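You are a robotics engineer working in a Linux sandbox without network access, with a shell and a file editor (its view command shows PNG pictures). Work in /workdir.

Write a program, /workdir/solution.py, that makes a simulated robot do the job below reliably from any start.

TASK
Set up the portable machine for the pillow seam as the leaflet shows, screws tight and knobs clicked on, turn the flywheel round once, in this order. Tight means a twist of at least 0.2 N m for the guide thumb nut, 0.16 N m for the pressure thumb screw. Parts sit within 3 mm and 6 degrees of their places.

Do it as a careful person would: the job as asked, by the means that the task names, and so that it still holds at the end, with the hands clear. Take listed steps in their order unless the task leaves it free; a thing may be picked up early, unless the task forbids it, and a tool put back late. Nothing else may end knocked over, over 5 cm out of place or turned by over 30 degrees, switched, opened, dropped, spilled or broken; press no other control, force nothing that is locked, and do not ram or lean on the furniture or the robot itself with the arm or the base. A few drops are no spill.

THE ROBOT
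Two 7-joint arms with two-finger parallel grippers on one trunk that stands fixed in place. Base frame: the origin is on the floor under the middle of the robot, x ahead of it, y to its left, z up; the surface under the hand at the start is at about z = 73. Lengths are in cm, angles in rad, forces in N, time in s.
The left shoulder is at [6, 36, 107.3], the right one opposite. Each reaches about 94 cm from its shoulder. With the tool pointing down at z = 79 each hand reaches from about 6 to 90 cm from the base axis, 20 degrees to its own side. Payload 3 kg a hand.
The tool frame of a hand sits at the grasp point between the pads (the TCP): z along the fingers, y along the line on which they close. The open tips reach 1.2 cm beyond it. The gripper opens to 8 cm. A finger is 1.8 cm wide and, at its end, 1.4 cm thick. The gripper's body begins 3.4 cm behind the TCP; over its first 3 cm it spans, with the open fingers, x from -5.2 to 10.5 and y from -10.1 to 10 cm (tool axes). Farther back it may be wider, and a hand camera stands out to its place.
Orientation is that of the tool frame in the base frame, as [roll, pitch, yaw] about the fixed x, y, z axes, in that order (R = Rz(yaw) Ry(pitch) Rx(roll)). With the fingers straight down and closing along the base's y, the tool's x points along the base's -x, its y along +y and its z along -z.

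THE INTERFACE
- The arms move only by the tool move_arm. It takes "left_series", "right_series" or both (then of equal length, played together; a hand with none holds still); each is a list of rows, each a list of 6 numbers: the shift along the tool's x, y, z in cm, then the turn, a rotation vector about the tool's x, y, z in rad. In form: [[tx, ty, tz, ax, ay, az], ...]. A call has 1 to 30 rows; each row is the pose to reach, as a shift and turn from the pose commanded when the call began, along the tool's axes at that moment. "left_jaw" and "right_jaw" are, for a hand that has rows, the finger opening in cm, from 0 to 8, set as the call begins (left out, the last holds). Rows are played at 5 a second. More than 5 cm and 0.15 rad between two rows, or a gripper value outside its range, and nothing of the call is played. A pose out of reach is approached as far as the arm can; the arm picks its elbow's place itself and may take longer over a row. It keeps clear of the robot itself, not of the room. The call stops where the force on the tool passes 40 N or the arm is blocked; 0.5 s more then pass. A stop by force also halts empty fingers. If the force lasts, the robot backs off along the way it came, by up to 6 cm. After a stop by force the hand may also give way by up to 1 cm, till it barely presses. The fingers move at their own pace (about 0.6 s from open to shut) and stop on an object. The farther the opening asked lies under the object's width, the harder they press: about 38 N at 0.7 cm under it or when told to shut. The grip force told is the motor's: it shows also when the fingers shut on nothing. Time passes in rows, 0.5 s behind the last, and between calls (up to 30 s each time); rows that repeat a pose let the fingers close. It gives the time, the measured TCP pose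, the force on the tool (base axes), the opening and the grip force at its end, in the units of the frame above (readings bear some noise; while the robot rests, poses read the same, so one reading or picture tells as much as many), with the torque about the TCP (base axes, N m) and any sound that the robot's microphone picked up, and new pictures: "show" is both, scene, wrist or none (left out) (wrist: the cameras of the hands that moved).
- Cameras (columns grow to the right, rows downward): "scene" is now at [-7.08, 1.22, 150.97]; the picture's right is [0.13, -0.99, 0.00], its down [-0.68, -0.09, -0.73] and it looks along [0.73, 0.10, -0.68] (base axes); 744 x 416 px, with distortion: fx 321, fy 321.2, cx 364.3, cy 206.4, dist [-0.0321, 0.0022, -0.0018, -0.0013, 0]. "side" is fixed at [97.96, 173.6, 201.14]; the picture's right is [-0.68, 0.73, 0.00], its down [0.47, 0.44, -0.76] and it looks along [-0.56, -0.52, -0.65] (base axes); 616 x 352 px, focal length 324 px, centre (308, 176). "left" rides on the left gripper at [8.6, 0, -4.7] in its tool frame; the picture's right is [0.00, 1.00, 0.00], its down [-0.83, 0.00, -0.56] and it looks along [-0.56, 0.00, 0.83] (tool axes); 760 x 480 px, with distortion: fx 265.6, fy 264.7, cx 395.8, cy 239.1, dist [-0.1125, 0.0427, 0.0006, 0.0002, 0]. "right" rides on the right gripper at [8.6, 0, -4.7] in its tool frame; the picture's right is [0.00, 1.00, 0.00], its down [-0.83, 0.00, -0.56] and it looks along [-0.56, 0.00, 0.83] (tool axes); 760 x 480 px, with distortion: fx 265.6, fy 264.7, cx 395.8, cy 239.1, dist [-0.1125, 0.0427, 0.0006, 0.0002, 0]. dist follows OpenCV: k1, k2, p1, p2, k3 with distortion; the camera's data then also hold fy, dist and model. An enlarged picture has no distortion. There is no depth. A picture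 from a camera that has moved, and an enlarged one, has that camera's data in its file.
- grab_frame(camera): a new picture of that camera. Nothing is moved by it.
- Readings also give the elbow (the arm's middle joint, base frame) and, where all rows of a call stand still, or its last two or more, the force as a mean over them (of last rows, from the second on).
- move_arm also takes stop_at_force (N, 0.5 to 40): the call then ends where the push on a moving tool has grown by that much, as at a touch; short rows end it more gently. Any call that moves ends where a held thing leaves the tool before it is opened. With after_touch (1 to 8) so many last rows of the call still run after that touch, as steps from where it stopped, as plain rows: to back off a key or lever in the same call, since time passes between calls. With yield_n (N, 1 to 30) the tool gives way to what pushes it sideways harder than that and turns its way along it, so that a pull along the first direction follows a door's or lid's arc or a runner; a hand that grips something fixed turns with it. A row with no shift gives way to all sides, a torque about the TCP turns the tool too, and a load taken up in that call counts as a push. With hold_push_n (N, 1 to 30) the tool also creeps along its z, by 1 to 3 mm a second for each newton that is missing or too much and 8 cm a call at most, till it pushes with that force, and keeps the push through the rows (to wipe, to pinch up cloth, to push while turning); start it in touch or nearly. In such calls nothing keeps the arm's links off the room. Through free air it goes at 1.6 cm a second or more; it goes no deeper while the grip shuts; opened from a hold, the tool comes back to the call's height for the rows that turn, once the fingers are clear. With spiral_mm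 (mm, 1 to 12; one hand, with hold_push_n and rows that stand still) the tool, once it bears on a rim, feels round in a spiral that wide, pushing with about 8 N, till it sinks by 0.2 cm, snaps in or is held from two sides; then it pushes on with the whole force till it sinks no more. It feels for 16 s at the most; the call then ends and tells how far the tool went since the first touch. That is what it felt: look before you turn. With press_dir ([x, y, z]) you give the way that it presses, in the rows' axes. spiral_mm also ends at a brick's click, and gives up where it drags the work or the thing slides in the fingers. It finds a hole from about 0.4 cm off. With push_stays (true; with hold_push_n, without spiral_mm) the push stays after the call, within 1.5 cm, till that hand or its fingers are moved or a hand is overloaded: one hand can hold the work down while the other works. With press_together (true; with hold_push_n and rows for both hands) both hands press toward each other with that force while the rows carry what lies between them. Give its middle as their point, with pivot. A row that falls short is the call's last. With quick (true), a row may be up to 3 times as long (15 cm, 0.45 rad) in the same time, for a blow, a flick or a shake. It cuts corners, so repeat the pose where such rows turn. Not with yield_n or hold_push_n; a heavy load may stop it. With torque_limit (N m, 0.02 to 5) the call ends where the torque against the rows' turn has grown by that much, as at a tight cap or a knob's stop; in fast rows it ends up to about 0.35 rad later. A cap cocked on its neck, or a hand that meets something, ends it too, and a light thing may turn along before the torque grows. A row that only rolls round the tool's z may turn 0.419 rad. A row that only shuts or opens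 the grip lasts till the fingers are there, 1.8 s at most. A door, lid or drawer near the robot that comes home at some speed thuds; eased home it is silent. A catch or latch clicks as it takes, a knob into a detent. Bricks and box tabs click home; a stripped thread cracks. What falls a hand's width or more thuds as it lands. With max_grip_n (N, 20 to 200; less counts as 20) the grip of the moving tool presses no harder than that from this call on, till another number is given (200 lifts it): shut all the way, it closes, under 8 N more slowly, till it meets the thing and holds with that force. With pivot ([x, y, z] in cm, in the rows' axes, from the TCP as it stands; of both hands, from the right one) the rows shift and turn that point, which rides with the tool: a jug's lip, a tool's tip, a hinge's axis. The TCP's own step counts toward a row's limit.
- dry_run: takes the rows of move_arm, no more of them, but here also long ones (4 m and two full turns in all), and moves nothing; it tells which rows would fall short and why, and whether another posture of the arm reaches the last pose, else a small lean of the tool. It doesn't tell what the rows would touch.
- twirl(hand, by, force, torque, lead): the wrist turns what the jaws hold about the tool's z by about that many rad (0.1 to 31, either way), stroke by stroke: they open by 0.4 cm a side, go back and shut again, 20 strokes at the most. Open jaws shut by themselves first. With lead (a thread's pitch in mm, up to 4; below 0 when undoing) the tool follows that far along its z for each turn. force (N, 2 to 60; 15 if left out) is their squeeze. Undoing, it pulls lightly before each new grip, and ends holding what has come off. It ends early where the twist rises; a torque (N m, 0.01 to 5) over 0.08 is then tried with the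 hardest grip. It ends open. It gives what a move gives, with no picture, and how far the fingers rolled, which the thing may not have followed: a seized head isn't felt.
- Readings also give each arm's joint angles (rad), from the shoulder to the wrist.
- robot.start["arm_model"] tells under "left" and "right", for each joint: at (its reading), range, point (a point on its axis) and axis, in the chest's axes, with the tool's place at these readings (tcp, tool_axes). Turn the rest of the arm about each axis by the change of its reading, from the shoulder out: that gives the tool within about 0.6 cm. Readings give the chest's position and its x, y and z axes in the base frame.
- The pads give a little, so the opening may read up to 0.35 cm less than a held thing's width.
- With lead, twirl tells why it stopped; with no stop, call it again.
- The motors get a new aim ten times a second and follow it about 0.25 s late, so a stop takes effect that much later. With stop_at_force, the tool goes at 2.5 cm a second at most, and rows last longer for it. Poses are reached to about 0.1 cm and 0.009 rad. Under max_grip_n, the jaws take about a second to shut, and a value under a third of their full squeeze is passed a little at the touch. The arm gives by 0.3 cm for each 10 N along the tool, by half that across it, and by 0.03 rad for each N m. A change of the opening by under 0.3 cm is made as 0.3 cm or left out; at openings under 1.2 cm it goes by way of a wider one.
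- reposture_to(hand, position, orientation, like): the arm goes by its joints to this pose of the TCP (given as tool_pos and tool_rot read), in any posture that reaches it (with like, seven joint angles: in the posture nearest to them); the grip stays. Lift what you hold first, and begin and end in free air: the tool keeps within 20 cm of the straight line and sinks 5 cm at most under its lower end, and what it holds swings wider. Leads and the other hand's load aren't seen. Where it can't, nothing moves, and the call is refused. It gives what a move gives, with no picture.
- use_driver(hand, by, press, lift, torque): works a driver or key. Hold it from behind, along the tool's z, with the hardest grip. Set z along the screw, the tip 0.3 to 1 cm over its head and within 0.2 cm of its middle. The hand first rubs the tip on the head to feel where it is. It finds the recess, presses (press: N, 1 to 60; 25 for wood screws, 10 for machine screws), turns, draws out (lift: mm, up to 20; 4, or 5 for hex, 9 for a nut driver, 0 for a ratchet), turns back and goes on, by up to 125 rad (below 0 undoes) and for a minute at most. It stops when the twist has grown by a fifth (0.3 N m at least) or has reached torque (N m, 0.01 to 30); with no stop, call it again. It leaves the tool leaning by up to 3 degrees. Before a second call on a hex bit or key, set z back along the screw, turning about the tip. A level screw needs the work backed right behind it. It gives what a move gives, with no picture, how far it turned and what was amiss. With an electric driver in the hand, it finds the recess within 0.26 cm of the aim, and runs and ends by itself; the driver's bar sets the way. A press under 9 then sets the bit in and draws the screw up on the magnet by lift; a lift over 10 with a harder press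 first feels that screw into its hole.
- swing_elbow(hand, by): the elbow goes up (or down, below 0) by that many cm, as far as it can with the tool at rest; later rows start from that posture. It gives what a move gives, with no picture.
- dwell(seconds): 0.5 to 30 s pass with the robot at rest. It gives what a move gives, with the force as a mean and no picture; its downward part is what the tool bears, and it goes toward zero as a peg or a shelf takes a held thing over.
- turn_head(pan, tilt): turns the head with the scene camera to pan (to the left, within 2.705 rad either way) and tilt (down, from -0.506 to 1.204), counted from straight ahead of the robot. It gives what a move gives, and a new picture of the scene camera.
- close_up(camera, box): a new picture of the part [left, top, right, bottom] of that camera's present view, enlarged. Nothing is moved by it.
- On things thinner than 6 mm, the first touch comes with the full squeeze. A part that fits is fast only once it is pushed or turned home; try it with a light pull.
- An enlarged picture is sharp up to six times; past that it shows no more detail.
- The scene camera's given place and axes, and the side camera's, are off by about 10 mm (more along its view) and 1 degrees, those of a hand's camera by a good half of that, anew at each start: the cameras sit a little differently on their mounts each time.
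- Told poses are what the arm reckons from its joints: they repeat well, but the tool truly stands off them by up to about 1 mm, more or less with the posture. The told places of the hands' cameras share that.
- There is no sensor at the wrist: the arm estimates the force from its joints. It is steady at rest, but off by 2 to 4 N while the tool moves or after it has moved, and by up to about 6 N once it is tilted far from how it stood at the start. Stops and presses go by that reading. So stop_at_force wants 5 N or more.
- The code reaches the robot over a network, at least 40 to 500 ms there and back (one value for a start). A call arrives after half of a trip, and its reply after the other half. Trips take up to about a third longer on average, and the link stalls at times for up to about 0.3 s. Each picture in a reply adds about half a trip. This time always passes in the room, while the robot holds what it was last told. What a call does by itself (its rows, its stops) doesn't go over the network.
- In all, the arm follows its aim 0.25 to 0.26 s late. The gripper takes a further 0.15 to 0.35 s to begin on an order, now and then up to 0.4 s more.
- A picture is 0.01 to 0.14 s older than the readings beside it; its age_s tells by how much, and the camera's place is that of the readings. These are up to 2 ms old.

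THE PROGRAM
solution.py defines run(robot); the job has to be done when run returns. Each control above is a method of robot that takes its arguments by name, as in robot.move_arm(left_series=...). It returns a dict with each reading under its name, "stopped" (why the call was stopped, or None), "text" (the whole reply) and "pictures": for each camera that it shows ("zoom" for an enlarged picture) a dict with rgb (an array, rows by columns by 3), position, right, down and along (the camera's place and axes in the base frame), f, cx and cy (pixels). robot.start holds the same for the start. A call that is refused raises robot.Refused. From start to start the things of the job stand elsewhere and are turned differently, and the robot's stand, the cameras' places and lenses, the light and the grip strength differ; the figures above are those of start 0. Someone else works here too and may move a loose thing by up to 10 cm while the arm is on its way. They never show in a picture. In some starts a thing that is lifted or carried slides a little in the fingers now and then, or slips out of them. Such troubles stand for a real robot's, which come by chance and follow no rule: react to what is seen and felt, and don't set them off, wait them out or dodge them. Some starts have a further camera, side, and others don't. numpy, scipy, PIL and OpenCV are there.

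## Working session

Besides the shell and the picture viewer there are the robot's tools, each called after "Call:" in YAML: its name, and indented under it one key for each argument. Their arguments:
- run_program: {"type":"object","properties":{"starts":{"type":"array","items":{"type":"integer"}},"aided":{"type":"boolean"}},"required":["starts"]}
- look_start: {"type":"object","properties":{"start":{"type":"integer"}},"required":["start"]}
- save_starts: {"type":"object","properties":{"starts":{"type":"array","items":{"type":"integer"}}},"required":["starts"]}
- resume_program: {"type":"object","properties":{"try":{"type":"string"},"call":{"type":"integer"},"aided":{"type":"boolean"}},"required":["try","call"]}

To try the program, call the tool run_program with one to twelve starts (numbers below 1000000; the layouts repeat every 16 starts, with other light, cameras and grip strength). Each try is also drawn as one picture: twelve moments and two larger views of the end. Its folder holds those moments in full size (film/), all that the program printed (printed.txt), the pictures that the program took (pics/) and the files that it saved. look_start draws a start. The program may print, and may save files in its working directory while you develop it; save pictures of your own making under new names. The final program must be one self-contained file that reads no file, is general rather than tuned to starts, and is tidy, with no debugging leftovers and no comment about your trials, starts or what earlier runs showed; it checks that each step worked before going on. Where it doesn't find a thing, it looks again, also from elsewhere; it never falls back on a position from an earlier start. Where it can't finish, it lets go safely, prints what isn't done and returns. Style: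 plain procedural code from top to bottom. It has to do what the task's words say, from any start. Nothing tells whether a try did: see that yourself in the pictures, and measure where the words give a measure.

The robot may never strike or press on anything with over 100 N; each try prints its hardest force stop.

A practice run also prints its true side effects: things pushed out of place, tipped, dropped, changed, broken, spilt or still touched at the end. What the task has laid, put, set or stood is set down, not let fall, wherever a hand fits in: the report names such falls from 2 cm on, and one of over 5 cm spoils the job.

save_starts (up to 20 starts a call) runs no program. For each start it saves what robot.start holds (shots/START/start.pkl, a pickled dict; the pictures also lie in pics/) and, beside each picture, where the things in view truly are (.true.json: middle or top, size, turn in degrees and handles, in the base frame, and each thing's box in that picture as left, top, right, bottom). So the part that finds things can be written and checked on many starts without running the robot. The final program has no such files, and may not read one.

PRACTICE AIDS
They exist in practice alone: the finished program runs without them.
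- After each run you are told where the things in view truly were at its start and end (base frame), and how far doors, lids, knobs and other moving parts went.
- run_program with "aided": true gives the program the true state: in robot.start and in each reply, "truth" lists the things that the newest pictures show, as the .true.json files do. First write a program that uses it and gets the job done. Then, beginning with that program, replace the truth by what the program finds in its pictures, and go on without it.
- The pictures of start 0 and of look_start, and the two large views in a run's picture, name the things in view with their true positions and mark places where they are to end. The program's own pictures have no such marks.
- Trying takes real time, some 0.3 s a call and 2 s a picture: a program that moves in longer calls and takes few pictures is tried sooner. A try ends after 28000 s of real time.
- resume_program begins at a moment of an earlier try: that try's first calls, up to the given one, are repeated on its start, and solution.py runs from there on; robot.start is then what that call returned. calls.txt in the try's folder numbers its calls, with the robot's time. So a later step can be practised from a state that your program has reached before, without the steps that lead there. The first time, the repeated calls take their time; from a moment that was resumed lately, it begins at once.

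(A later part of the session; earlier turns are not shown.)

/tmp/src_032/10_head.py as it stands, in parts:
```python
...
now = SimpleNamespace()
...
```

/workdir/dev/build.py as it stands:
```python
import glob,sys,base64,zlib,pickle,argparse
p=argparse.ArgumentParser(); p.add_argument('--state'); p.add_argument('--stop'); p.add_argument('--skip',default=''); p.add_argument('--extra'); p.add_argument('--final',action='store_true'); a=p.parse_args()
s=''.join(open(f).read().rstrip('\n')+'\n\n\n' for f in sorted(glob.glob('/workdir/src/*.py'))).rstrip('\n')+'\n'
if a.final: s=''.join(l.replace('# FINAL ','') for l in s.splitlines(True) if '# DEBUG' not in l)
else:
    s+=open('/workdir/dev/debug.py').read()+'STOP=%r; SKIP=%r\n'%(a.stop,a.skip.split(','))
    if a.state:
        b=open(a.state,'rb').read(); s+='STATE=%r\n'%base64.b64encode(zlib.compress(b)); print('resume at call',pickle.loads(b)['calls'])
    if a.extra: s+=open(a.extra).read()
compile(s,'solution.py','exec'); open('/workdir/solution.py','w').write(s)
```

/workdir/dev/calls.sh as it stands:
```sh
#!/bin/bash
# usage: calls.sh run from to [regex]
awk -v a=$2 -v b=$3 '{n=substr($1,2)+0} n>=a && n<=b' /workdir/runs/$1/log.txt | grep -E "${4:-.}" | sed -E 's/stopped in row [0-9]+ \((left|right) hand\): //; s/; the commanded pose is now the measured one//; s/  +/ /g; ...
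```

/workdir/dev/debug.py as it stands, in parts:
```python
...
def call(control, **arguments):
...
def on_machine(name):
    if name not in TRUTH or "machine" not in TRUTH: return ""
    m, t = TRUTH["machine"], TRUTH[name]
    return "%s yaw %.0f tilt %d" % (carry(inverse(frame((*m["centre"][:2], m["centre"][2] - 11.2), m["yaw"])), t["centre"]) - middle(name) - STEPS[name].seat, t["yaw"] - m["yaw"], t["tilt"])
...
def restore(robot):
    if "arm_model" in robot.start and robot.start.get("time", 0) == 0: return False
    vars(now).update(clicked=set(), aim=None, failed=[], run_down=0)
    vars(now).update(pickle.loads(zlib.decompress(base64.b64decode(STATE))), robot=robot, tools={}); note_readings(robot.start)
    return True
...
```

View /workdir/pics/a.png

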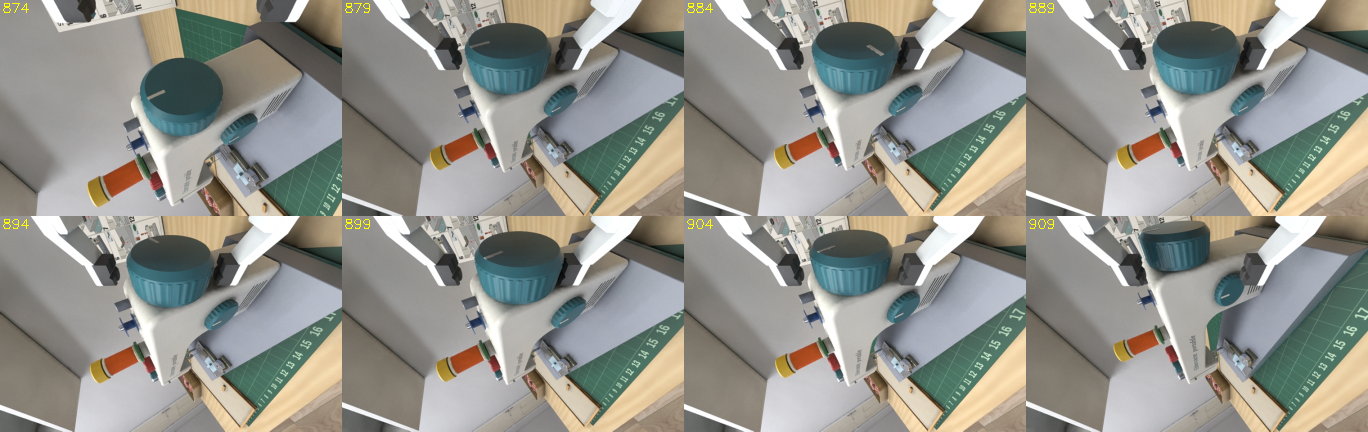

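```bash
cd /workdir && for r in 128 130 133 134 135 136 143; do echo "== $r"; grep -B3 -A3 "SETBACK.*not where" runs/035_start$r/log.txt | grep -E "seen|found|plan" | head -9 | sed -E 's/  +/ /g' | cut -c1-130; done
```

```text
== 128
[175 322s] plan plate l(54,20) y45 t31 m4.6 l(71,28) y-0 t31 m1.8 True
[179 335s] seen 0.15 [-0.01 -0.33 0.04] ERR [ 1.59 -1.63 0.12] tilt 0/0
[196 356s] found plate 0.97 ERR [0.04 0.01 0.03] tilt 0/0
[196 356s] plan plate l(52,22) y23 t31 m3.5 l(71,28) y-0 t31 m1.8 True
[610 1382s] plan extension l(67,54) y-0 t28 m7.3 l(72,35) y0 t28 m3.4 True
[613 1390s] seen 0.94 [-0.02 -0.02 -0. ] ERR [ 0.03 -0.05 0.05] tilt 0/0
[615 1395s] seen 0.16 [ 0. 0. -0.] ERR [9.73 2.05 0.05] tilt 0/0
[633 1415s] found extension 0.93 ERR [ 0.06 -0.06 -0.01] tilt 0/0
[633 1415s] plan extension l(62,52) y180 t28 m6.2 l(72,35) y0 t28 m3.4 True
== 130
[126 231s] plan bobbin r(44,32) y0 t34 m6.8 r(63,12) y10 t34 m3.8 True
[129 236s] seen 0.93 [ 0.12 -0.06 0.02] ERR [0.08 0.01 0.09] tilt 0/0
[131 241s] seen 0.07 [ 0.01 -0. -0.01] ERR [-5.11 -3.09 0.08] tilt 0/0
[150 267s] found bobbin 0.89 ERR [-0.04 0.09 0.09] tilt 0/0
[150 267s] plan bobbin r(50,35) y60 t34 m6.3 r(63,12) y10 t34 m3.8 True
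[154 280s] seen 0.90 [ 0.08 -0.1 0. ] ERR [ 0.04 -0.02 0.09] tilt 0/0
== 133
[243 407s] plan guide l(53,1) y-35 t22 m7.9 l(64,12) y10 t22 m4.2 True
[247 415s] seen 0.22 [ 0.01 -0.17 0.05] ERR [0.31 0.33 0.12] tilt 0/0
[265 434s] found guide 0.84 ERR [ 0.04 -0.15 0.1 ] tilt 0/0
[265 434s] plan guide r(52,-1) y-21 t30 m5.4 r(64,12) y10 t30 m4.5 True
[268 450s] seen 0.74 [ 0.08 0.09 -0.12] ERR [ 0.12 -0.05 -0.02] tilt 0/0
== 134
[243 505s] plan guide l(79,30) y-47 t-0 m6.4 l(62,55) y35 t0 m7.4 False
[247 518s] seen 0.70 [ 0.03 0.01 -0.01] ERR [ 0.06 -0.02 -0.01] tilt 0/0
[249 523s] seen 0.10 [-0. -0. -0.] ERR [ 0.06 -3.02 -0.02] tilt 0/0
[267 547s] found guide 0.84 ERR [ 0.12 -0.01 -0.06] tilt 0/0
[267 547s] plan guide l(79,33) y-49 t-20 m3.0 l(62,55) y35 t-20 m6.8 False
[270 558s] seen 0.71 [-0.03 -0. 0.01] ERR [ 0.09 -0.01 -0.05] tilt 0/0
== 135
[127 235s] plan bobbin l(47,44) y15 t-0 m8.0 l(55,18) y-15 t0 m8.3 False
[131 246s] seen 0.97 [-0.1 -0.03 -0. ] ERR [-0.01 -0.07 0.08] tilt 0/0
[133 251s] seen 0.02 [-0. -0. 0.] ERR [0.09 6.03 0.08] tilt 0/0
[151 271s] found bobbin 0.89 ERR [ 0.06 -0.11 -0.03] tilt 0/0
[151 271s] plan bobbin r(47,38) y60 t34 m7.1 r(69,20) y0 t34 m3.9 True
[155 285s] seen 0.90 [-0.2 0.11 0.16] ERR [-0.14 0. 0.13] tilt 0/0
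[203 396s] plan plate r(51,17) y44 t31 m5.2 r(69,21) y-1 t31 m2.4 True
[208 412s] seen 0.18 [0.04 0.18 0.01] ERR [ 1.74 -1.22 0.02] tilt 0/0
[226 435s] found plate 1.00 ERR [ 0.03 -0.07 0.1 ] tilt 0/0
== 136
[264 443s] plan guide l(62,53) y9 t22 m7.8 l(63,7) y9 t22 m4.2 True
[268 453s] seen 0.12 [-0.36 -0.07 -0.02] ERR [4.84 0.53 0.03] tilt 0/0
[285 468s] found guide 0.83 ERR [-0.01 -0.18 -0.23] tilt 0/0
[285 468s] plan guide l(57,52) y8 t-0 m8.3 l(53,-1) y9 t0 m8.1 False
== 143
[124 210s] plan bobbin r(72,-23) y105 t34 m7.0 r(67,23) y0 t34 m3.9 True
[127 218s] seen 0.29 [ 0.07 -0.07 -0. ] ERR [ 11.54 -54.37 1.37] tilt 0/0
[144 238s] found bobbin 0.65 ERR [ 11.45 -54.26 1.29] tilt 0/0
[144 238s] plan bobbin r(72,-23) y57 t34 m6.8 r(67,23) y0 t34 m3.9 True
[147 247s] seen 0.32 [ 0.15 -0.05 -0.04] ERR [ 11.6 -54.31 1.26] tilt 0/0
[164 267s] found bobbin 0.61 ERR [ 11.46 -54.27 1.3 ] tilt 0/0
[164 267s] plan bobbin r(72,-23) y72 t34 m6.6 r(67,23) y0 t34 m3.9 True
[167 276s] seen 0.33 [ 0.14 0.07 -0.07] ERR [ 11.59 -54.19 1.23] tilt 0/0
[184 296s] found bobbin 0.61 ERR [ 11.47 -54.26 1.27] tilt 0/0
```

```bash
cd /workdir && echo 137; sed -n '/===== cover/,$p' runs/035_start137/log.txt | head -14 | sed -E 's/  +/ /g' | cut -c1-170; echo 139;  sed -n '/===== screw/,$p' runs/035_start139/log.txt | head -36 | sed -E 's/  +/ /g' | cut -c1-260
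```

```text
137
[189 284s] ===== cover
[190 289s] plan cover l(61,45) y1 t0 m7.3 l(61,18) y-1 t0 m8.2 False
[191 294s] swing off [0.148, 0.014, -0.307, 2.054, 0.009, 1.075, -0.136] [-0.16 0.02 0.01 2.05 -0. 1.07 -0.13] None
[193 296s] seen 0.81 [ 0.06 -0.07 -0.05] ERR [-0.01 0.1 -0.14] tilt 0/0
[195 301s] seen 0.83 [-0.02 -0.01 0.09] ERR [-0.03 0.1 -0.05] tilt 0/0
[197 304s] seen 0.82 [ 0.01 0. -0.01] ERR [-0.02 0.1 -0.06] tilt 0/0
[202 313s] gripped 2.09 2.14
[204 315s] in hand 0.70 0.81 [-0.18 0.1 3.4 ] ERR [ 0.07 0.08 -0.13] tilt 3/0
[204 315s] route (array([9.46, 9.47]), 12)
[206 320s] posture [ 0.46 0.58 -0.13 2.09 0.16 0.48 0.2 ] [ 0.29 0.58 0.02 2.09 -0.03 0.48 0.32]
[207 320s] in hand 0.79 0.74 [ 0. -0. -0.04] ERR [ 0.06 0.06 -0.18] tilt 3/0
[209 324s] lowered [ 0.1 0.01 -0.07] [0.8, -1.3, 3.5] ERR [ 0.1 0.11 -0.15] tilt 0/3
[210 326s] plan cover r(61,18) y-1 t34 m6.5 r(73,19) y-1 t34 m4.5 True
[215 339s] seen 0.82 [-0.12 -0.2 -0.4 ] ERR [-0.12 -0.1 -0.38] tilt 0/0
139
[626 1180s] ===== screw
[627 1183s] plan screw r(71,-30) y-0 t-0 m8.3 r(55,-6) y32 t0 m8.2 False
[631 1194s] seen 0.83 [-0.07 0. 0.13] ERR [ 0.12 -0.01 0.21] tilt 0/0
[633 1198s] seen 0.80 [-0.01 -0. -0. ] ERR [ 0.11 -0.02 0.21] tilt 0/0
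[635 1201s] seen 0.83 [-0.01 -0. 0.01] ERR [ 0.1 -0.02 0.22] tilt 0/0
[640 1209s] gripped 2.52 2.56
[642 1211s] in hand 0.82 0.85 [-0. 0.01 -0.53] ERR [ 0.08 -0.1 0.14] tilt 1/0
[642 1211s] route (array([8.57, 8.56]), 13)
[644 1216s] posture [ 0.38 0.59 0.15 2.1 -0.19 0.47 0.13] [ 0.55 0.58 -0.01 2.1 0. 0.46 -0. ]
[645 1216s] in hand 0.83 0.88 [ 0. -0. -0.11] ERR [ 0.06 -0.06 0.14] tilt 0/0
[647 1220s] lowered [0.05 0.05 0.06] [-1.5, -1.4, 4.1] ERR [0.14 0.05 0.09] tilt 0/0
[648 1222s] plan screw l(55,-6) y2 t0 m8.1 l(72,20) y-13 t0 m8.3 True
[653 1235s] seen 0.77 [-0.11 0.1 0.06] ERR [-0.01 0.1 0.18] tilt 0/0
[655 1239s] seen 0.77 [ 0.03 0. -0.08] ERR [0.02 0.1 0.1 ] tilt 0/0
[657 1241s] seen 0.74 [-0. -0.01 -0. ] ERR [0.02 0.1 0.1 ] tilt 0/0
[661 1248s] gripped 2.52 2.56
[663 1250s] in hand 0.77 0.81 [-0. -0.03 -0.62] ERR [0.02 0.08 0.11] tilt 1/1
[663 1250s] route (array([ 8.56, 27.22]), 16)
[665 1257s] posture [ 0.31 0.45 -0.07 1.62 0.04 1.08 -0.01] [ 0.22 0.45 0.02 1.62 -0.01 1.07 0.02]
[667 1258s] in hand 0.65 0.81 [ 0.19 -0.11 1.29] ERR [-0.2 0.11 0.18] tilt 1/1
[667 1258s] machine 0.82 [-0. 0.08 0.01 -0. -0. -0.1 ] ERR [-0.18 0.17 0.13] yaw 0.4
[669 1260s] in hand 0.76 0.75 [ 0. 0. -0.12] ERR [-0.21 0.13 0.18] tilt 0/1
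[669 1260s] machine 0.81 [ 0.01 -0. -0.01 -0. -0.01 -0.01] ERR [-0.18 0.16 0.12] yaw 0.4
[671 1263s] in hand 0.84 0.81 [ 0. 0. -0.11] ERR [-0.28 0.11 0.16] tilt 0/1
[671 1263s] machine 0.81 [ 0. 0.01 -0.01 0. -0.01 -0.03] ERR [-0.17 0.16 0.12] yaw 0.4
[675 1269s] stopped row 7 (left hand): the force on the tool changed [2.6, -1.5, -3.2] short by [-0.03 0.07 -0.13]
[675 1269s] lowered [ 0.02 -0.04 -0.02] [2.6, -1.5, -3.2] ERR [-0.12 0.05 0.18] tilt 1/0
[676 1292s] !! stop twirl the grip shut on nothing
[676 1292s] !! twirl thud []
[676 1292s] ['heard: thud', 'fingers rolled: 3.491', 'strokes: 2', 'stopped: the grip shut on nothing'] [-0.03, 0.05, -0.02] [ 26.32 21.92 -21.08] yaw -25 tilt 0
[676 1292s] SETBACK the screw does not come tight
[695 1307s] found screw 0.64 ERR [-24.16 26.01 20.96] tilt 72/0
[695 1307s] plan up screw l(70,20) y-179 t22 m7.2 l(55,9) y-134 t-38 m6.4
[698 1327s] seen 0.31 [-0.04 0.42 0.25] ERR [-24.16 26.46 20.95] tilt 90/0
[698 1327s] SETBACK the screw is not where it was
[714 1341s] found screw 0.63 ERR [-24.22 25.98 20.99] tilt 70/0
```

```bash
cd /workdir && W=170 dev/calls.sh 035_start137 215 232 | head -14; dev/calls.sh 035_start137 0 80 "table|found (cover|machine)"; grep -E "^\[(21[5-9]|22[0-9])\]" runs/035_start137/trace.txt | sed -E 's/  +/ /g' | cut -c1-150;  echo; grep -E "^\[(67[2-6])\]" runs/035_start139/trace.txt | sed -E 's/  +/ /g' | cut -c1-150; echo; for f in runs/035_start1*/log.txt; do sed -n '/===== screw/,/===== spare/p' $f | grep -E "pressed|rolled" | sed -E 's/  +/ /g; s/fingers rolled: //; s/stopped: //' | cut -c1-200; done
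```

```text
[215 339s] seen 0.82 [-0.12 -0.2 -0.4] ERR [-0.12 -0.1 -0.38] tilt 0/0
[217 344s] seen 0.89 [0.04 0. -0.05] ERR [-0.08 -0.1 -0.43] tilt 0/0
[219 347s] seen 0.79 [-0.08 -0. 0.06] ERR [-0.16 -0.1 -0.37] tilt 0/0
[224 357s] gripped 3.1 2.14
[225 359s] SETBACK the fingers missed the cover
[72 49s] table 73.03476384404479 [array([0.48, -0.04, -0.25, -0.01, 0. , -0.01]), array([-1.02, -0.72, -0.28, -0.01, 0. , -0.])]
[72 49s] found machine 0.77 ERR [-0.1 -0.01 -0.08] yaw -0.0
[72 49s] found cover 0.92 ERR [-0.08 0.07 -0.09] tilt 0/0
[215] close {} None None [ 1.12 -12.19 -5.29] yaw 0 tilt 0 
[216] move_ {'stop_at_force': 12} None None [ 1.12 -12.19 -5.29] yaw 0 tilt 0 
[217] close {} None None [ 1.12 -12.19 -5.29] yaw 0 tilt 0 
[218] move_ {'stop_at_force': 12} None None [ 1.12 -12.19 -5.29] yaw 0 tilt 0 
[219] close {} None None [ 1.12 -12.19 -5.29] yaw 0 tilt 0 
[220] move_ {} None None [ 1.12 -12.19 -5.29] yaw 0 tilt 0 
[221] move_ {} None None [ 1.12 -12.19 -5.29] yaw 0 tilt 0 
[222] move_ {} None None [ 1.12 -12.19 -5.29] yaw 0 tilt 0 
[223] move_ {'stop_at_force': 8} None None [ 0.92 -12.19 -4.89] yaw 0 tilt 16 
[224] move_ {'right_jaw': 0.0} None None [ 0.82 -12.19 -4.69] yaw 0 tilt 27 
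[225] move_ {'right_jaw': 3.8} None None [ 1.12 -12.19 -5.09] yaw 0 tilt 6 
[226] move_ {} None None [ 1.22 -12.08 -1.19] yaw 0 tilt 6 
[227] move_ {} None None [ 1.12 -12.19 28.81] yaw 0 tilt 6 
[228] repos {} None None [ 53.46 -36.78 27.11] yaw 5 tilt 35 
[229] repos {} None None [ 53.46 -36.78 27.01] yaw 5 tilt 35 

[672] move_ {'stop_at_force': 10} [-1.1, 0.3, -0.2] [71.91 19.55 96.63] [-0.07 0.07 0.72] yaw -21 tilt 1 
[673] move_ {} [-0.7, 0.0, -0.4] [71.93 19.43 96.73] [0.03 0.07 0.82] yaw -21 tilt 1 
[674] move_ {} [-1.2, -0.5, -0.6] [71.91 19.55 96.7 ] [-0.07 0.07 0.82] yaw -21 tilt 1 
[675] move_ {'stop_at_force': 7} [2.6, -1.5, -3.2] [71.94 19.48 95.87] [-0.07 -0.03 -0.08] yaw -32 tilt 0 
[676] twirl {'force': 20} [0.4, -0.8, -0.1] [71.61 19.72 95.93] [ 26.32 21.92 -21.08] yaw -25 tilt 0 

[802 1843s] ['19.373', 'strokes: 7'] [0.01, -0.58, -0.03] [-0. 0. -0.48] yaw 225 tilt 0
[803 1905s] ['15.708', 'strokes: 6'] [0.23, -0.36, -0.15] [-0. 0. -0.78] yaw 44 tilt 0
[804 1975s] ['15.708', 'strokes: 7'] [0.33, -0.35, -0.01] [-0. 0. -0.78] yaw 262 tilt 0
[805 2041s] ['12.409', 'strokes: 6'] [0.39, -0.55, -0.18] [-0. 0. -0.78] yaw 259 tilt 0
[806 2111s] ['15.533', 'strokes: 6'] [0.13, -0.38, -0.05] [-0. 0. -0.78] yaw 259 tilt 0
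[807 2181s] ['15.882', 'strokes: 6'] [0.09, -0.43, -0.15] [-0. 0. -0.78] yaw 258 tilt 0
[838 2297s] ['16.581', 'strokes: 6'] [0.23, -0.4, -0.03] [ 0.03 0.07 -0.78] yaw 257 tilt 0
[839 2367s] ['15.708', 'strokes: 6'] [0.3, -0.42, -0.08] [ 0.03 0.07 -0.78] yaw 257 tilt 0
[840 2418s] ['8.744', 'strokes: 5', 'the twist at the wrist rose to the torque asked for'] [0.24, -0.48, -0.08] [ 0.03 0.07 -0.78] yaw 257 tilt 0
[664 1504s] ['19.373', 'strokes: 7'] [-0.06, -0.2, -0.12] [-0.06 0.06 -0.48] yaw -14 tilt 0
[665 1567s] ['15.708', 'strokes: 6'] [-0.03, -0.11, -0.2] [-0.06 0.06 -0.78] yaw 164 tilt 0
[666 1592s] ['2.356', 'strokes: 3', 'the twist at the wrist rose to the torque asked for'] [0.04, -0.14, -0.07] [-0.06 0.06 -0.78] yaw 27 tilt 0
[667 1570s] ['19.548', 'strokes: 7'] [0.16, -0.22, 0.09] [-0.03 -0.02 -0.48] yaw 245 tilt 0
[668 1632s] ['15.533', 'strokes: 6'] [0.16, -0.17, 0.14] [-0.03 -0.02 -0.78] yaw 74 tilt 0
[669 1657s] ['2.356', 'strokes: 3', 'the twist at the wrist rose to the torque asked for'] [0.12, -0.09, 0.0] [-0.04 -0.12 -0.78] yaw -68 tilt 0
[841 1925s] ['stops so far: 1, the hardest at 40 N', '19.024', 'strokes: 7'] [0.21, 0.04, 0.02] [ 0.03 -0.03 -0.48] yaw -47 tilt 0
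[842 1988s] ['stops so far: 1, the hardest at 40 N', '16.232', 'strokes: 6'] [0.04, -0.01, 0.02] [ 0.03 -0.03 -0.78] yaw 109 tilt 0
[843 2013s] ['stops so far: 1, the hardest at 40 N', '2.356', 'strokes: 3', 'the twist at the wrist rose to the torque asked for'] [0.18, -0.12, 0.07] [ 0.03 -0.03 -0.78] yaw -37 tilt 0
[682 1391s] ['19.373', 'strokes: 7'] [0.02, 0.21, 0.09] [ 0.07 -0.04 -0.48] yaw 136 tilt 0
[683 1452s] ['15.708', 'strokes: 6'] [0.08, 0.07, 0.12] [ 0.07 -0.04 -0.78] yaw -45 tilt 0
[684 1476s] ['2.461', 'strokes: 3', 'the twist at the wrist rose to the torque asked for'] [-0.12, -0.01, -0.08] [ 0.07 -0.04 -0.78] yaw 168 tilt 0
[790 1955s] ['19.373', 'strokes: 7'] [0.09, 0.25, 0.08] [-0.03 0.07 -0.48] yaw 59 tilt 0
[791 2018s] ['15.708', 'strokes: 6'] [0.11, 0.15, 0.19] [-0.01 -0.03 -0.78] yaw 238 tilt 0
[792 2043s] ['2.356', 'strokes: 3', 'the twist at the wrist rose to the torque asked for'] [0.24, 0.13, 0.01] [-0.01 -0.03 -0.78] yaw 89 tilt 0
[814 1902s] pressed 8 [-0.07 -0.02 -0.01] [0.4, -0.4, -1.1] : it sank and bears again, [' [-0.13, -0.05, -0.33]'] [ 0. 0.1 -0.08] yaw 0 tilt 0
[816 1968s] ['19.199', 'strokes: 7'] [-0.01, -0.11, -0.09] [ 0. -0. -0.48] yaw -21 tilt 0
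[817 2030s] ['15.708', 'strokes: 6'] [0.29, -0.01, -0.25] [ 0. -0. -0.78] yaw 159 tilt 0
[818 2055s] ['2.356', 'strokes: 3', 'the twist at the wrist rose to the torque asked for'] [0.09, -0.3, 0.15] [ 0. -0. -0.78] yaw 3 tilt 0
[757 1567s] ['stops so far: 1, the hardest at 40 N', '19.373', 'strokes: 7'] [-0.2, -0.08, 0.12] [-0.03 -0.02 -0.48] yaw -76 tilt 0
[758 1628s] ['stops so far: 1, the hardest at 40 N', '15.708', 'strokes: 6'] [-0.28, -0.13, 0.08] [-0.03 -0.02 -0.78] yaw 104 tilt 0
[759 1653s] ['stops so far: 1, the hardest at 40 N', '2.339', 'strokes: 3', 'the twist at the wrist rose to the torque asked for'] [-0.28, -0.05, -0.02] [-0.03 -0.02 -0.78] yaw -41 tilt 0
[676 1292s] ['heard: thud', '3.491', 'strokes: 2', 'the grip shut on nothing'] [-0.03, 0.05, -0.02] [ 26.32 21.92 -21.08] yaw -25 tilt 0
```

```bash
cd /workdir && cat src/22_models.py src/34_find.py
```

```text
def knob_shapes(colour):
    return [drum(1.6, (0.12, 1.6), colour, bevel=0.22), drum(1.51, (0, 0.12), colour),
            drum(1.09, (1.6, 1.6)), drum(0.93, (1.6, 1.6)), drum(0.38, (0, 0.9))]


def tray_shapes(x, y):
    rims = [block((-x, x), (y - 0.5, y), (0, 1.3), "beige"), block((x - 0.5, x), (-y, y), (0, 1.3), "beige")]
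    return [block((0.5 - x, x - 0.5), (0.5 - y, y - 0.5), (0, TRAY_FLOOR), "beige"), *rims, *placed(rims, frame(yaw=180))]


# The machine's frame has x toward the flywheel and y away from its front; every origin is the middle of the foot.
WELL, STUD, WHEEL = (-9.35, -3.26), (-3.28, -4.84), (19.25, 1.9, 16.8)
PRESSURE, TENSION, WIDTH, STUB, WINDER = [(x, 1.9) for x in (-9.9, -4.1, 1.9, 8.3, 14.7)]
TRAYS, TRAY_FLOOR, LEAFLET_LEAN, PIN_LEAN, WALL = ("wide tray", "narrow tray"), 0.7, 30, 99, -80.5
SHAPES = {
    "machine": [
        drum(1.74, (4.0, 4.55), None, WELL),
        block((-11.95, -6.75), (-5.15, -1.37), (4.55, 5.3)),
        block((-17.8, 17.8), (-6.95, 6.95), (0, 1.47), "teal"),
        block((-13.33, 17.78), (-6.94, 6.94), (1.47, 5.3), "slate"),
        block((-11.3, 16.75), (-1.19, 4.94), (15.4, 20.5), "white", 0.3),
        block((-12.37, -6.67), (-1.19, 4.94), (11.4, 19.5), "white", 0.3),
        block((10.93, 17.8), (-1.19, 4.94), (4.0, 19.5), "white", 0.3),
        *placed([drum(1.25, (-2.8, 2.8), "white")], frame((-11.12, 1.9, 19.25), roll=90)),
        *placed([drum(1.25, (-2.8, 2.8), "white")], frame((16.55, 1.9, 19.25), roll=90)),
        *placed([drum(3.14, (-1.3, 1.15), "teal", bevel=0.46)], frame(WHEEL, pitch=90)),
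        *placed([drum(1.9, (1.2, 2.05), "teal", bevel=0.24)], frame((14.55, 0, 12.6), roll=90)),
        block((-10.06, -8.65), (0.43, 3.53), (6.9, 7.0), "steel"),
        drum(0.25, (7.0, 11.3), "steel", (-9.38, 2.85)),
        drum(0.25, (5.3, 5.77), "steel", (-7.44, -0.05), 0.1),
        drum(0.25, (5.3, 5.77), "steel", (-11.24, -6.24), 0.1),
        drum(0.25, (5.3, 6.1), "steel", (-5.27, -4.84), 0.1),
        drum(0.29, (5.3, 7.9), "steel", STUD, 0.1),
        drum(0.34, (1.47, 3.15), "steel", (-15.6, -4.0), 0.1),
        drum(0.34, (1.47, 3.15), "steel", (-15.6, 4.0), 0.1),
        drum(0.39, (20.5, 21.65), "steel", PRESSURE, 0.1),
        *[drum(0.34, (20.5, 21.35), "steel", at, 0.12) for at in (TENSION, WIDTH, STUB)],
        drum(0.26, (20.8, 22.4), "steel", WINDER, 0.09),
        drum(0.84, (20.5, 20.8), "steel", WINDER),
        drum(0.43, (20.5, 21.8), "slate", (16.38, 2.87), 0.03)],
    "mat": [block((-21.0, 21.0), (-26.0, 26.0), (0, 0), "mat")],
    "wall": [block((-120, 90), (-150, WALL), (0, 150), "white")],    # in the mat's frame
    "basket": [block((-10.7, 10.7), (-9.8, 9.8), (0, 5.9), "brown")],
    "leaflet": placed([block((0, 0.2), (-24, 24), (0, 38.0), "white")], frame(pitch=LEAFLET_LEAN)),
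    "wide tray": tray_shapes(15.3, 9.85),
    "narrow tray": tray_shapes(15.3, 8.25),
    "case": [drum(1.7, (0, 1.35), "black"), drum(1.1, (0.2, 1.1)), drum(1.25, (1.1, 1.35))],
    "bobbin": [drum(1.02, (1.05, 1.15), "white"), drum(0.96, (0.08, 1.05), "orange"), drum(1.02, (0, 0.08), "white"),
               drum(0.31, (0, 1.15))],
    "plate": [block((-2.8, 2.8), (-5.3, 5.3), (0, 0.5), "steel"), block((-1.7, 1.7), (-3.4, 0.0), (0, 0.5)),
              drum(0.32, (0, 0.5), None, (1.9, 1.5)), drum(0.32, (0, 0.5), None, (-1.9, -4.7))],
    "cover": [block((-1.95, 1.95), (-1.95, 1.95), (0.5, 0.68), "sky"), block((-1.6, 1.6), (-1.6, 1.6), (0, 0.5), "sky"),
              block((-1.07, 1.07), (-0.28, 0.28), (0.68, 1.58), "sky")],
    "guide": [block((-1.28, 3.17), (-3.57, -0.85), (0, 1.0), "olive"),
              block((-1.28, -0.37), (-0.85, 3.57), (0, 1.0), "olive"),
              block((-3.17, -1.28), (1.65, 3.57), (0.55, 1.22), "olive"),
              drum(0.33, (0, 1.0), None, (-0.42, -2.2)), drum(0.37, (0, 1.0), None, (1.58, -2.2))],
    "nut": [drum(1.28, (0.3, 1.4), "steel", bevel=0.04), drum(0.75, (0, 0.3), "steel"), drum(0.33, (0, 1.4)), drum(0.75, (0, 0))],
    "extension": [block((-2.13, 2.13), (-6.97, 6.97), (0, 3.78), "slate"),
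                  drum(0.42, (0, 1.7), None, (0, -4.0)), drum(0.42, (0, 1.7), None, (0, 4.0))],
    "width knob": knob_shapes("red"),
    "tension knob": knob_shapes("teal"),
    "screw": [drum(1.31, (0.15, 1.7), "steel", bevel=0.22), drum(1.18, (0, 0.15), "steel"), drum(0.43, (0, 1.3))],
    "spare bobbin": [drum(1.02, (1.08, 1.15), "blue"), drum(0.42, (0.07, 1.08), "blue"), drum(1.02, (0, 0.07), "blue"),
                     drum(0.31, (0, 1.15))],
    "pin": [drum(1.17, (0, 1.15), "white", bevel=0.14), drum(0.3, (1.15, 6.95), "white", bevel=0.12), drum(0.39, (0, 0.9))],
    "felt": [drum(1.59, (0, 0.38), "green"), drum(0.37, (0, 0.38))],
    "spool": [drum(1.3, (4.14, 4.38), "cream"), drum(1.22, (0.25, 4.14), "orange"), drum(1.3, (0, 0.25), "cream"),
              drum(0.36, (0, 4.38))],
    "cap": [drum(1.46, (0, 1.3), "yellow", bevel=0.15), drum(0.36, (0, 1.0))],
}

# Log ratios of red and blue to green and log brightness, against the table's wood; then how much each may vary.
COLOURS = {
    "mat": (-0.47, 0.10, -0.62, 0.14, 0.07, 0.45), "beige": (-0.05, 0.06, -0.12, 0.03, 0.04, 0.45),
    "green": (-0.55, -0.14, -0.55, 0.2, 0.12, 0.55), "cream": (-0.10, 0.13, 0.3, 0.04, 0.05, 0.4),
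    "orange": (0.55, -0.38, -0.7, 0.3, 0.25, 0.7), "blue": (-0.45, 0.58, -0.25, 0.25, 0.19, 0.7),
    "teal": (-0.42, 0.28, -0.5, 0.17, 0.09, 0.7), "red": (0.68, 0.16, -0.57, 0.35, 0.14, 0.7),
    "yellow": (0.05, -0.7, -0.15, 0.13, 0.38, 0.6), "black": (-0.12, 0.24, -1.05, 0.08, 0.1, 0.65),
    "slate": (-0.155, 0.29, -0.35, 0.06, 0.07, 0.7), "white": (-0.12, 0.21, 0.25, 0.06, 0.09, 0.65),
    "steel": (-0.12, 0.22, 0.0, 0.07, 0.11, 0.85), "sky": (-0.23, 0.30, 0.22, 0.08, 0.08, 0.45),
    "olive": (-0.103, 0.09, -0.35, 0.03, 0.07, 0.8), "brown": (0.09, -0.14, -0.55, 0.07, 0.1, 0.5),
    "fabric": (0.25, 0.15, -0.3, 0.3, 0.2, 0.7),
}


# ---------------------------------------------------------------- finding things

BENCH = (25, 115), (-70, 95)     # the spans of x and y that are searched
FLAT = (0.6, 0.6, 0.2, 0.01, 0.01, 10)     # the doubt about a part whose lean is known


def solids(name):
    return [shape for shape in SHAPES[name] if shape.colour]


def is_round(name):
    return all(shape.round for shape in SHAPES[name])


@cache
def skin(name, spacing=0.4):
    return np.vstack([skin_of(shape, spacing) for shape in solids(name)])


def middle(name):
    return (skin(name).min(0) + skin(name).max(0)) / 2


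def known_shapes(*but):
    return [shape for name, pose in now.poses.items() if name not in but + ("mat",)
            for shape in placed(SHAPES[name], pose)]


def tones(view, points):
    red, green, blue = np.log(sample(view.image, project(view, points)).T.astype(np.float32) + 12)
    tone = np.stack([red - green, blue - green, (red + green + blue) / 3], -1) - now.wood[view.hand]
    glare = np.minimum(green, blue + 0.1) > np.log(255)
    return np.where(glare[:, None], COLOURS["white"][:3], tone)


def likeness(tone, colours):
    return np.max([np.exp(-length((tone - COLOURS[c][:3]) / COLOURS[c][3:]) ** 3 / 2) for c in colours], 0)


def balance_colours(hand, views):
    """Takes the warmest of the common colours on the table for its wood."""
    table = np.array(list(product(range(45, 100), range(-50, 65), [now.table])))
    tone = np.vstack([tones(view, table[in_sight(view, table, [])]) for view in views])
    warmth = tone[:, 0] - tone[:, 1]
    now.wood[hand] = now.wood[hand] + np.median(tone[warmth > np.percentile(warmth, 90) - 0.15], 0)


def colour_map(colours, height, views, places, hiders):
    """How well the views agree that each place, at this height, has one of the colours."""
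    points = np.c_[places.reshape(-1, 2), np.broadcast_to(now.table + height, places.shape[:2]).ravel()]
    votes, voters = np.zeros(len(points)), np.full(len(points), 0.2)
    for view in views:
        seen = in_sight(view, points, hiders)
        weight = unit(camera_of(view)[:3, 3] - points[seen])[:, 2] ** 2
        votes[seen] += weight * likeness(tones(view, points[seen]), colours)
        voters[seen] += weight
    return (votes / voters).reshape(places.shape[:2]).astype(np.float32)


def likely_poses(footprint, turns, votes, places, count):
    """The best places and turns for a footprint (points in the plane) on a colour map, each with its score."""
    pitch = places[1, 0, 0] - places[0, 0, 0]
    size = int((length(footprint).max() + 1.5) / pitch)
    found = []
    for yaw in turns:
        cells = np.round(carry(frame(yaw=yaw), np.pad(footprint, ((0, 0), (0, 1)))) / pitch).astype(int) + size
        inner = np.zeros((2 * size + 1, 2 * size + 1), np.float32)
        inner[cells[:, 0], cells[:, 1]] = 1
        inner = cv2.morphologyEx(inner, cv2.MORPH_CLOSE, np.ones((3, 3)))
        border = cv2.dilate(inner, np.ones((7, 7))) - inner
        score = cv2.filter2D(votes, -1, inner / inner.sum() - 0.8 * border / border.sum(), borderType=cv2.BORDER_CONSTANT)
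        peaks = np.argwhere((score == cv2.dilate(score, np.ones((7, 7)))) & (score > 0.1))
        found += [(score[i, j], yaw, places[i, j]) for i, j in peaks]
    best = []
    for score, yaw, place in sorted(found, key=lambda entry: -entry[0]):
        if len(best) < count and all(length(place - p) > 1.5 or 25 < abs(yaw - y) < 335 for _, y, p in best):
            best.append((score, yaw, place))
    return [(score, frame((*place, now.table), yaw)) for score, yaw, place in best]


def grid(x, y, pitch):
    return np.stack(np.meshgrid(np.arange(*x, pitch), np.arange(*y, pitch), indexing="ij"), -1)


def find_large(name, views):
    """Finds the mat, a tray, the basket or the machine by the colour of its top, then by its edges."""
    colours, top, height, turns = {
        "mat": (["mat"], 0, 0, range(-20, 21, 2)),
        "machine": (["slate"], 3, 4, range(0, 360, 3)),
        "wide tray": (["beige", "slate", "steel", "olive", "sky", "black"], 0, 1, range(-30, 31, 2)),
        "narrow tray": (["beige"], 0, 1, range(-30, 31, 2)),
        "basket": (["brown", "fabric"], 0, 5.5, range(-45, 45, 3))}[name]
    places, others = grid(*BENCH, 0.5), known_shapes(name)
    votes = colour_map(colours, height, views, places, others) * (on_bench(places) if "mat" in now.poses else 1)
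    fits = [fit(SHAPES[name], pose, views, (2, 2, 0.05, 0.01, 0.01, 4), None, (1.5, 0.8, 0.4), others)
            for _, pose in likely_poses(skin_of(SHAPES[name][top], 0.3)[:, :2], turns, votes, places, 4)]
    return max(fits, key=lambda entry: entry[1], default=(None, 0))


def find_leaflet(spots):
    """The leaning plane that holds the most spots which belong to nothing known."""
    spots = spots[(spots[:, 2] > now.table + 3) & (np.min([distance_to(s, spots) for s in known_shapes()], 0) > 2)]
    planes = []
    for yaw in range(-60, 61):
        stand = frame(now.table * UP, yaw)
        local = carry(inverse(stand), spots)
        foot = local[:, 0] - local[:, 2] * np.tan(np.radians(LEAFLET_LEAN))
        counts, borders = np.histogram(foot, np.arange(0, 150, 0.7))
        on = abs(foot - borders[counts.argmax()] - 0.35) < 0.7
        planes.append((on.sum(), stand @ frame((foot[on].mean(), np.percentile(local[on, 1], [7, 93]).mean(), 0))))
    return max(planes, key=lambda entry: entry[0])[1]


def floor_under(places, on_top=False):
    """The height of the table, of a tray's floor or of the machine's bed at each place; with on_top, also of its arm."""
    floor = np.full(places.shape[:-1], now.table)
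    for name, number in (*product(TRAYS, [0]), *product(["machine"], range(2, 4 + on_top))):
        if name in now.poses:
            shape = placed(SHAPES[name], now.poses[name])[number]
            inside = distance_to(shape, np.insert(places[..., :2], 2, shape.pose[2, 3], -1)) < 0
            floor = np.where(inside, shape.pose[2, 3] + shape.half[2], floor)
    return floor


def fit_part(name, pose, views, doubt=(0.6, 0.6, 0.3, 8, 8, 10), reaches=(0.5, 0.3, 0.15, 0.08), axes=None):
    """Fits a part to the views. Returns its pose and how well edges and colours agree, from 0 to 1."""
    others = known_shapes(name)
    axes = frame(carry(pose, middle(name))) if axes is None else axes
    pose, share = fit(SHAPES[name], pose, views, doubt, axes, reaches, others)
    points, colours = carry(pose, skin(name)), {shape.colour for shape in solids(name)}
    inward = 0.9 * points + 0.1 * points.mean(0)
    seen = [(view, in_sight(view, points, others + placed(SHAPES[name], pose))) for view in views]
    likes = [likeness(tones(view, inward[keep]), colours) for view, keep in seen if keep.any()]
    return pose, share * min(1, 0.2 + 2 * np.concatenate(likes + [[0]]).mean())


def agreement(name, pose, views):
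    """The share of a thing's edges that the views show where the pose puts them."""
    return fit(SHAPES[name], pose, views, (0.03, 0.03, 0.03, 0.1, 0.1, 0.1), None, (0.15, 0.08), known_shapes(name))[1]


def levelled(name, pose):
    """The nearest pose in which a part can rest on a level floor, and by what angle it differs."""
    up, side = pose[2, :3], np.radians(PIN_LEAN if name == "pin" else 90)
    stable = [UP, -UP, np.sin(side) * unit(up * (1, 1, 0)) + np.cos(side) * UP] if is_round(name) else [*np.eye(3), *-np.eye(3)]
    nearest = max(stable, key=up.dot)
    angle = np.arccos(min(up @ nearest, 1))
    turn = from_twist(np.r_[middle(name), angle * unit(np.cross(nearest, up))])
    return pose @ turn @ frame(-middle(name)), np.degrees(angle)


def fit_resting(name, pose, views):
    """Fits a part that lies about. It is taken to lie level unless it clearly leans."""
    free = fit_part(name, pose, views)
    level, angle = levelled(name, free[0])
    if angle > 20:
        return free
    level = fit_part(name, level, views, FLAT)
    return level if level[1] > free[1] - 0.08 or angle < 4.5 else free


def leans_of(name, fallen):
    """The leans at which a part may lie."""
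    if name == "pin":
        return 0, PIN_LEAN
    on_side = (90,) * (name not in ("plate", "cover", "guide", "felt"))
    return (0, *on_side, *(180,) * (name not in REVERSIBLE)) if fallen else (0,)


def guesses(name, views, places, fallen):
    """Poses in which the part may lie, the likeliest first, going by colour."""
    found, maps = [], {}
    hiders = [shape for shape in known_shapes(name) if np.median(shape.half) > 2 and shape.half[2] > 1]
    for lean, on_top in product(leans_of(name, fallen), {False, fallen}):
        lying = frame(pitch=lean) @ frame(-middle(name))
        body = carry(lying, skin(name, 0.2))
        height = 4.2 if np.ptp(body[:, 2]) > 3.5 and name != "pin" else 1.6
        if (height, on_top) not in maps:
            raised = np.maximum(floor_under(places, on_top) - now.table - TRAY_FLOOR, 0)
            votes = colour_map({shape.colour for shape in solids(name)}, height + raised, views, places, hiders)
            maps[height, on_top] = votes * (raised > 10 if on_top else on_bench(places))
        turns = [0] if is_round(name) and lean % 180 == 0 else range(0, 360, 8)
        for score, pose in likely_poses(body[:, :2], turns, maps[height, on_top], places, 6 if len(turns) == 1 or on_top else 12):
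            rise = floor_under(pose[:3, 3], on_top) - now.table - body[:, 2].min()
            for prop in (0.8, 0) if name in ("plate", "felt") else (0,):
                found.append((score, shifted(pose @ lying, (rise + prop) * UP)))
    likely = [pose for _, pose in sorted(found, key=lambda entry: -entry[0]) if not is_taken(name, pose)]
    return likely + [shifted(seat_of(name), height * UP) for height in (0.3, -STEPS[name].runs) if name in now.handled]


def on_bench(places):
    """Which places lie on the table top round the mat."""
    local = (places - now.poses["mat"][:2, 3]) @ now.poses["mat"][:2, :2]
    return np.all((local > (-24.3, -78)) & (local < (35, 55)), -1)


def seat_of(name):
    return now.poses["machine"] @ frame(STEPS[name].seat)


def equal_turns(name):
    """The turns about its upright after which a part is the same."""
    return range(0, 360, 15) if is_round(name) else (0, 180) if name in ("cover", "extension") else (0,)


def is_seated(name, pose):
    """Whether a part at this pose is on its seat, though it may yet have to be pushed or screwed home."""
    local = inverse(seat_of(name)) @ pose
    turn = min(abs((yaw_of(local) - equal + 180) % 360 - 180) for equal in equal_turns(name))
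    return length(local[:2, 3]) < 0.5 and -STEPS[name].runs - 0.5 < local[2, 3] < 0.5 and local[2, 2] > 0.985 and turn < 8


def is_taken(name, pose):
    """Whether another thing is known to be at this place."""
    if is_seated(name, pose):
        return False
    points = carry(pose, 0.8 * skin(name) + 0.2 * middle(name))
    behind, aside, _ = carry(inverse(now.poses["leaflet"]), points.mean(0))
    if behind > 0.3 and abs(aside) < 27:
        return True
    return any(np.mean(distance_to(shape, points) < 0) > 0.05 for shape in obstacles(name, "leaflet", *TRAYS)
               if np.median(shape.half) > 0.5)


def is_pierced(name, pose, views):
    """Whether the middle of a round part's upper face differs from the ring round it. That tells the nut from the screw."""
    ring = np.array([(np.cos(a), np.sin(a), 0) for a in np.arange(0, 6.2, 0.5)])
    inner, outer = (carry(pose, radius * ring + 2 * middle(name) * (pose[2, 2] > 0)) for radius in (0.12, 0.65))
    contrasts = [length(np.median(tones(view, inner), 0) - np.median(tones(view, outer), 0))
                 for view in views if in_sight(view, outer, known_shapes(name)).all()]
    return np.mean(contrasts or [0]) > 0.15


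def hollows_seen(name, pose, views):
    """How many more points on the rims of a part's hollows the views show than they lack."""
    edges, balance = edges_of([shape for shape in SHAPES[name] if not shape.colour]), 0
    for view in views:
        points, along = outline(view, edges, pose)
        seen = in_sight(view, points, placed(SHAPES[name], pose) + known_shapes(name))
        if seen.any():
            _, offset, clearness, pixel = edge_offsets(view, points[seen], along[seen], 0.1)
            balance += np.sum(clearness * (abs(offset) < 0.04 + pixel) - 0.45)
    return balance


def right_way_up(name, found, views):
    """Of a fit and the fit of the part turned over, the one that the part's hollows speak for."""
    over = fit_resting(name, found[0] @ frame(2 * middle(name), pitch=180), views)
    if name in REVERSIBLE:
        return over if found[0][2, 2] < -0.5 else found
    pose = max(found[0], over[0], key=lambda pose: hollows_seen(name, pose, views))
    return pose, max(found[1], over[1])


def find_part(name, rough_views, views, places, fallen):
    """Searches the places for a part, which may have fallen over. Returns its pose and how sure that is."""
    best = None, 0
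    for guess in guesses(name, rough_views, places, fallen):
        near = [view for view in views if in_sight(view, carry(guess, [middle(name)]), [])[0]]
        fits = [fit_resting(name, guess, near)]
        if max(0.3, best[1] - 0.2) < fits[0][1] < 0.7:
            top = frame(carry(fits[0][0], middle(name)) + middle(name))
            fits += [fit_resting(name, top @ frame(pitch=pitch, roll=roll) @ inverse(top) @ fits[0][0], near)
                     for pitch, roll in ((0, 0), (22, 0), (-22, 0), (0, 22), (0, -22))]
        pose, sure = max(fits, key=lambda entry: entry[1])
        if fallen and sure > 0.4 and name not in ("pin", "guide", "cover"):
            pose, sure = right_way_up(name, (pose, sure), near)
        if name in ("nut", "screw") and abs(pose[2, 2]) > 0.5 and is_pierced(name, pose, near) != (name == "nut" or pose[2, 2] < 0):
            sure /= 3
        if sure > best[1] and not is_taken(name, pose):
            best = pose, sure
        if best[1] > (0.9 if fallen else 0.8):
            break
    return best
```

```bash
cd /workdir && cat > dev/x_screw.py <<'E'

def run(robot):
    restore(robot); h = "left"
    print(on_machine("screw"), robot.start["left_joint angles"], robot.start["left_tool_pos"], now.tool_error[h][:3, 3])
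    r = call("twirl", hand=h, by=31, lead=1, torque=0.25, force=20)
    print([l for l in r["text"].splitlines() if not l.startswith(("right", "chest", "head", "truth"))], on_machine("screw"))
E
python3 dev/build.py --state runs/035_start139/state_screw.pkl --extra dev/x_screw.py; ls runs/035_start139/film
```

```text
resume at call 626
00_0s.png
01_77s.png
02_118s.png
03_190s.png
04_270s.png
05_418s.png
06_578s.png
07_837s.png
08_978s.png
09_1205s.png
10_1408s.png
11_1594s.png
```

Call:
resume_program:
  try: "035_start139"
  call: 675
  aided: true

```text
start 139: the program ran to its end; ended at 1292 s after 1 calls; force stops 0; side effects: none; picture: runs/036_start139/film.png
truly, at the start (base frame, cm): portable machine middle [67.6, 7.0, 84.2], turned -86.0 degrees; bobbin case middle [52.7, 34.6, 74.4], turned 8.0 degrees; wound bobbin middle [46.5, 27.7, 73.6], turned -107.0 degrees; throat plate middle [61.3, 33.5, 74.7], turned -90.0 degrees; bobbin cover middle [51.8, 44.7, 74.5], turned -90.0 degrees; half-inch edge guide middle [72.6, 34.0, 74.3], turned -90.0 degrees; bed extension middle [70.2, 42.8, 75.6], turned -87.0 degrees; spool felt middle [66.8, -23.5, 74.7], turned -90.0 degrees; top spool middle [56.0, -30.2, 75.9], turned 179.0 degrees; spare bobbin middle [64.8, -32.9, 74.3], turned 6.0 degrees; guide thumb nut middle [52.6, 39.5, 74.4], turned 92.0 degrees; pressure thumb screw middle [71.1, -29.5, 74.5], turned -125.0 degrees; tension knob middle [55.1, -12.5, 73.8], turned 167.0 degrees; width knob middle [82.6, -24.3, 73.8], turned 21.0 degrees; spool holder pin middle [72.7, -34.5, 74.5], turned -174.0 degrees; spool cap middle [51.7, -23.6, 74.3], turned -54.0 degrees
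truly, at the end (base frame, cm): portable machine middle [70.1, 9.5, 84.2], turned -89.0 degrees; bobbin case middle [66.6, 18.9, 77.5], turned -22.0 degrees; wound bobbin middle [66.5, 19.0, 77.6], turned -150.0 degrees; throat plate middle [68.3, 18.8, 78.4], turned -89.0 degrees; bobbin cover middle [66.7, 18.7, 79.0], turned -89.0 degrees; half-inch edge guide middle [67.3, 14.4, 78.8], turned -88.0 degrees; bed extension middle [69.8, 25.2, 76.3], turned -89.0 degrees; spool felt middle [66.8, -23.5, 74.7], turned -90.0 degrees; top spool middle [56.0, -30.2, 75.9], turned 179.0 degrees; spare bobbin middle [64.8, -32.9, 74.3], turned 6.0 degrees; guide thumb nut middle [65.1, 12.7, 79.9], turned 91.0 degrees; pressure thumb screw middle [123.7, 47.5, 74.0], turned 30.0 degrees; tension knob middle [71.9, 13.7, 94.3], turned -101.0 degrees; width knob middle [72.0, 7.7, 94.3], turned 48.0 degrees; spool holder pin middle [72.7, -34.4, 74.5], turned 141.0 degrees; spool cap middle [51.7, -23.6, 74.3], turned -54.0 degrees
 [0.339, 0.511, -0.11, 1.644, 0.063, 0.99, -0.03] [71.94, 19.45, 95.87] [0.   0.04 0.  ]
['time: 1291.5', 'left_tool_pos: [71.65, 19.72, 95.97]', 'left_tool_rot: [-3.133, -0.004, 2.555]', 'left_ft_force: [0.8, -1.2, 0.9]', 'left_mean force: [0.84, -1.17, 0.91]', 'left_ft_torque: [0.0, 0.01, 0.06]', 'left_grip_width: 0.0', 'left_gripper_force: 18.1', 'left_joint angles: [0.244, 0.501, -0.003, 1.656, 0.01, 0.991, -0.351]', 'left_elbow: [27.68, 30.61, 131.1]', 'heard: thud, thud', 'fingers rolled: 3.491', 'strokes: 2', 'stopped: the grip shut on nothing'] [-27.16  52.36 -21.18] yaw 119 tilt 113
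```

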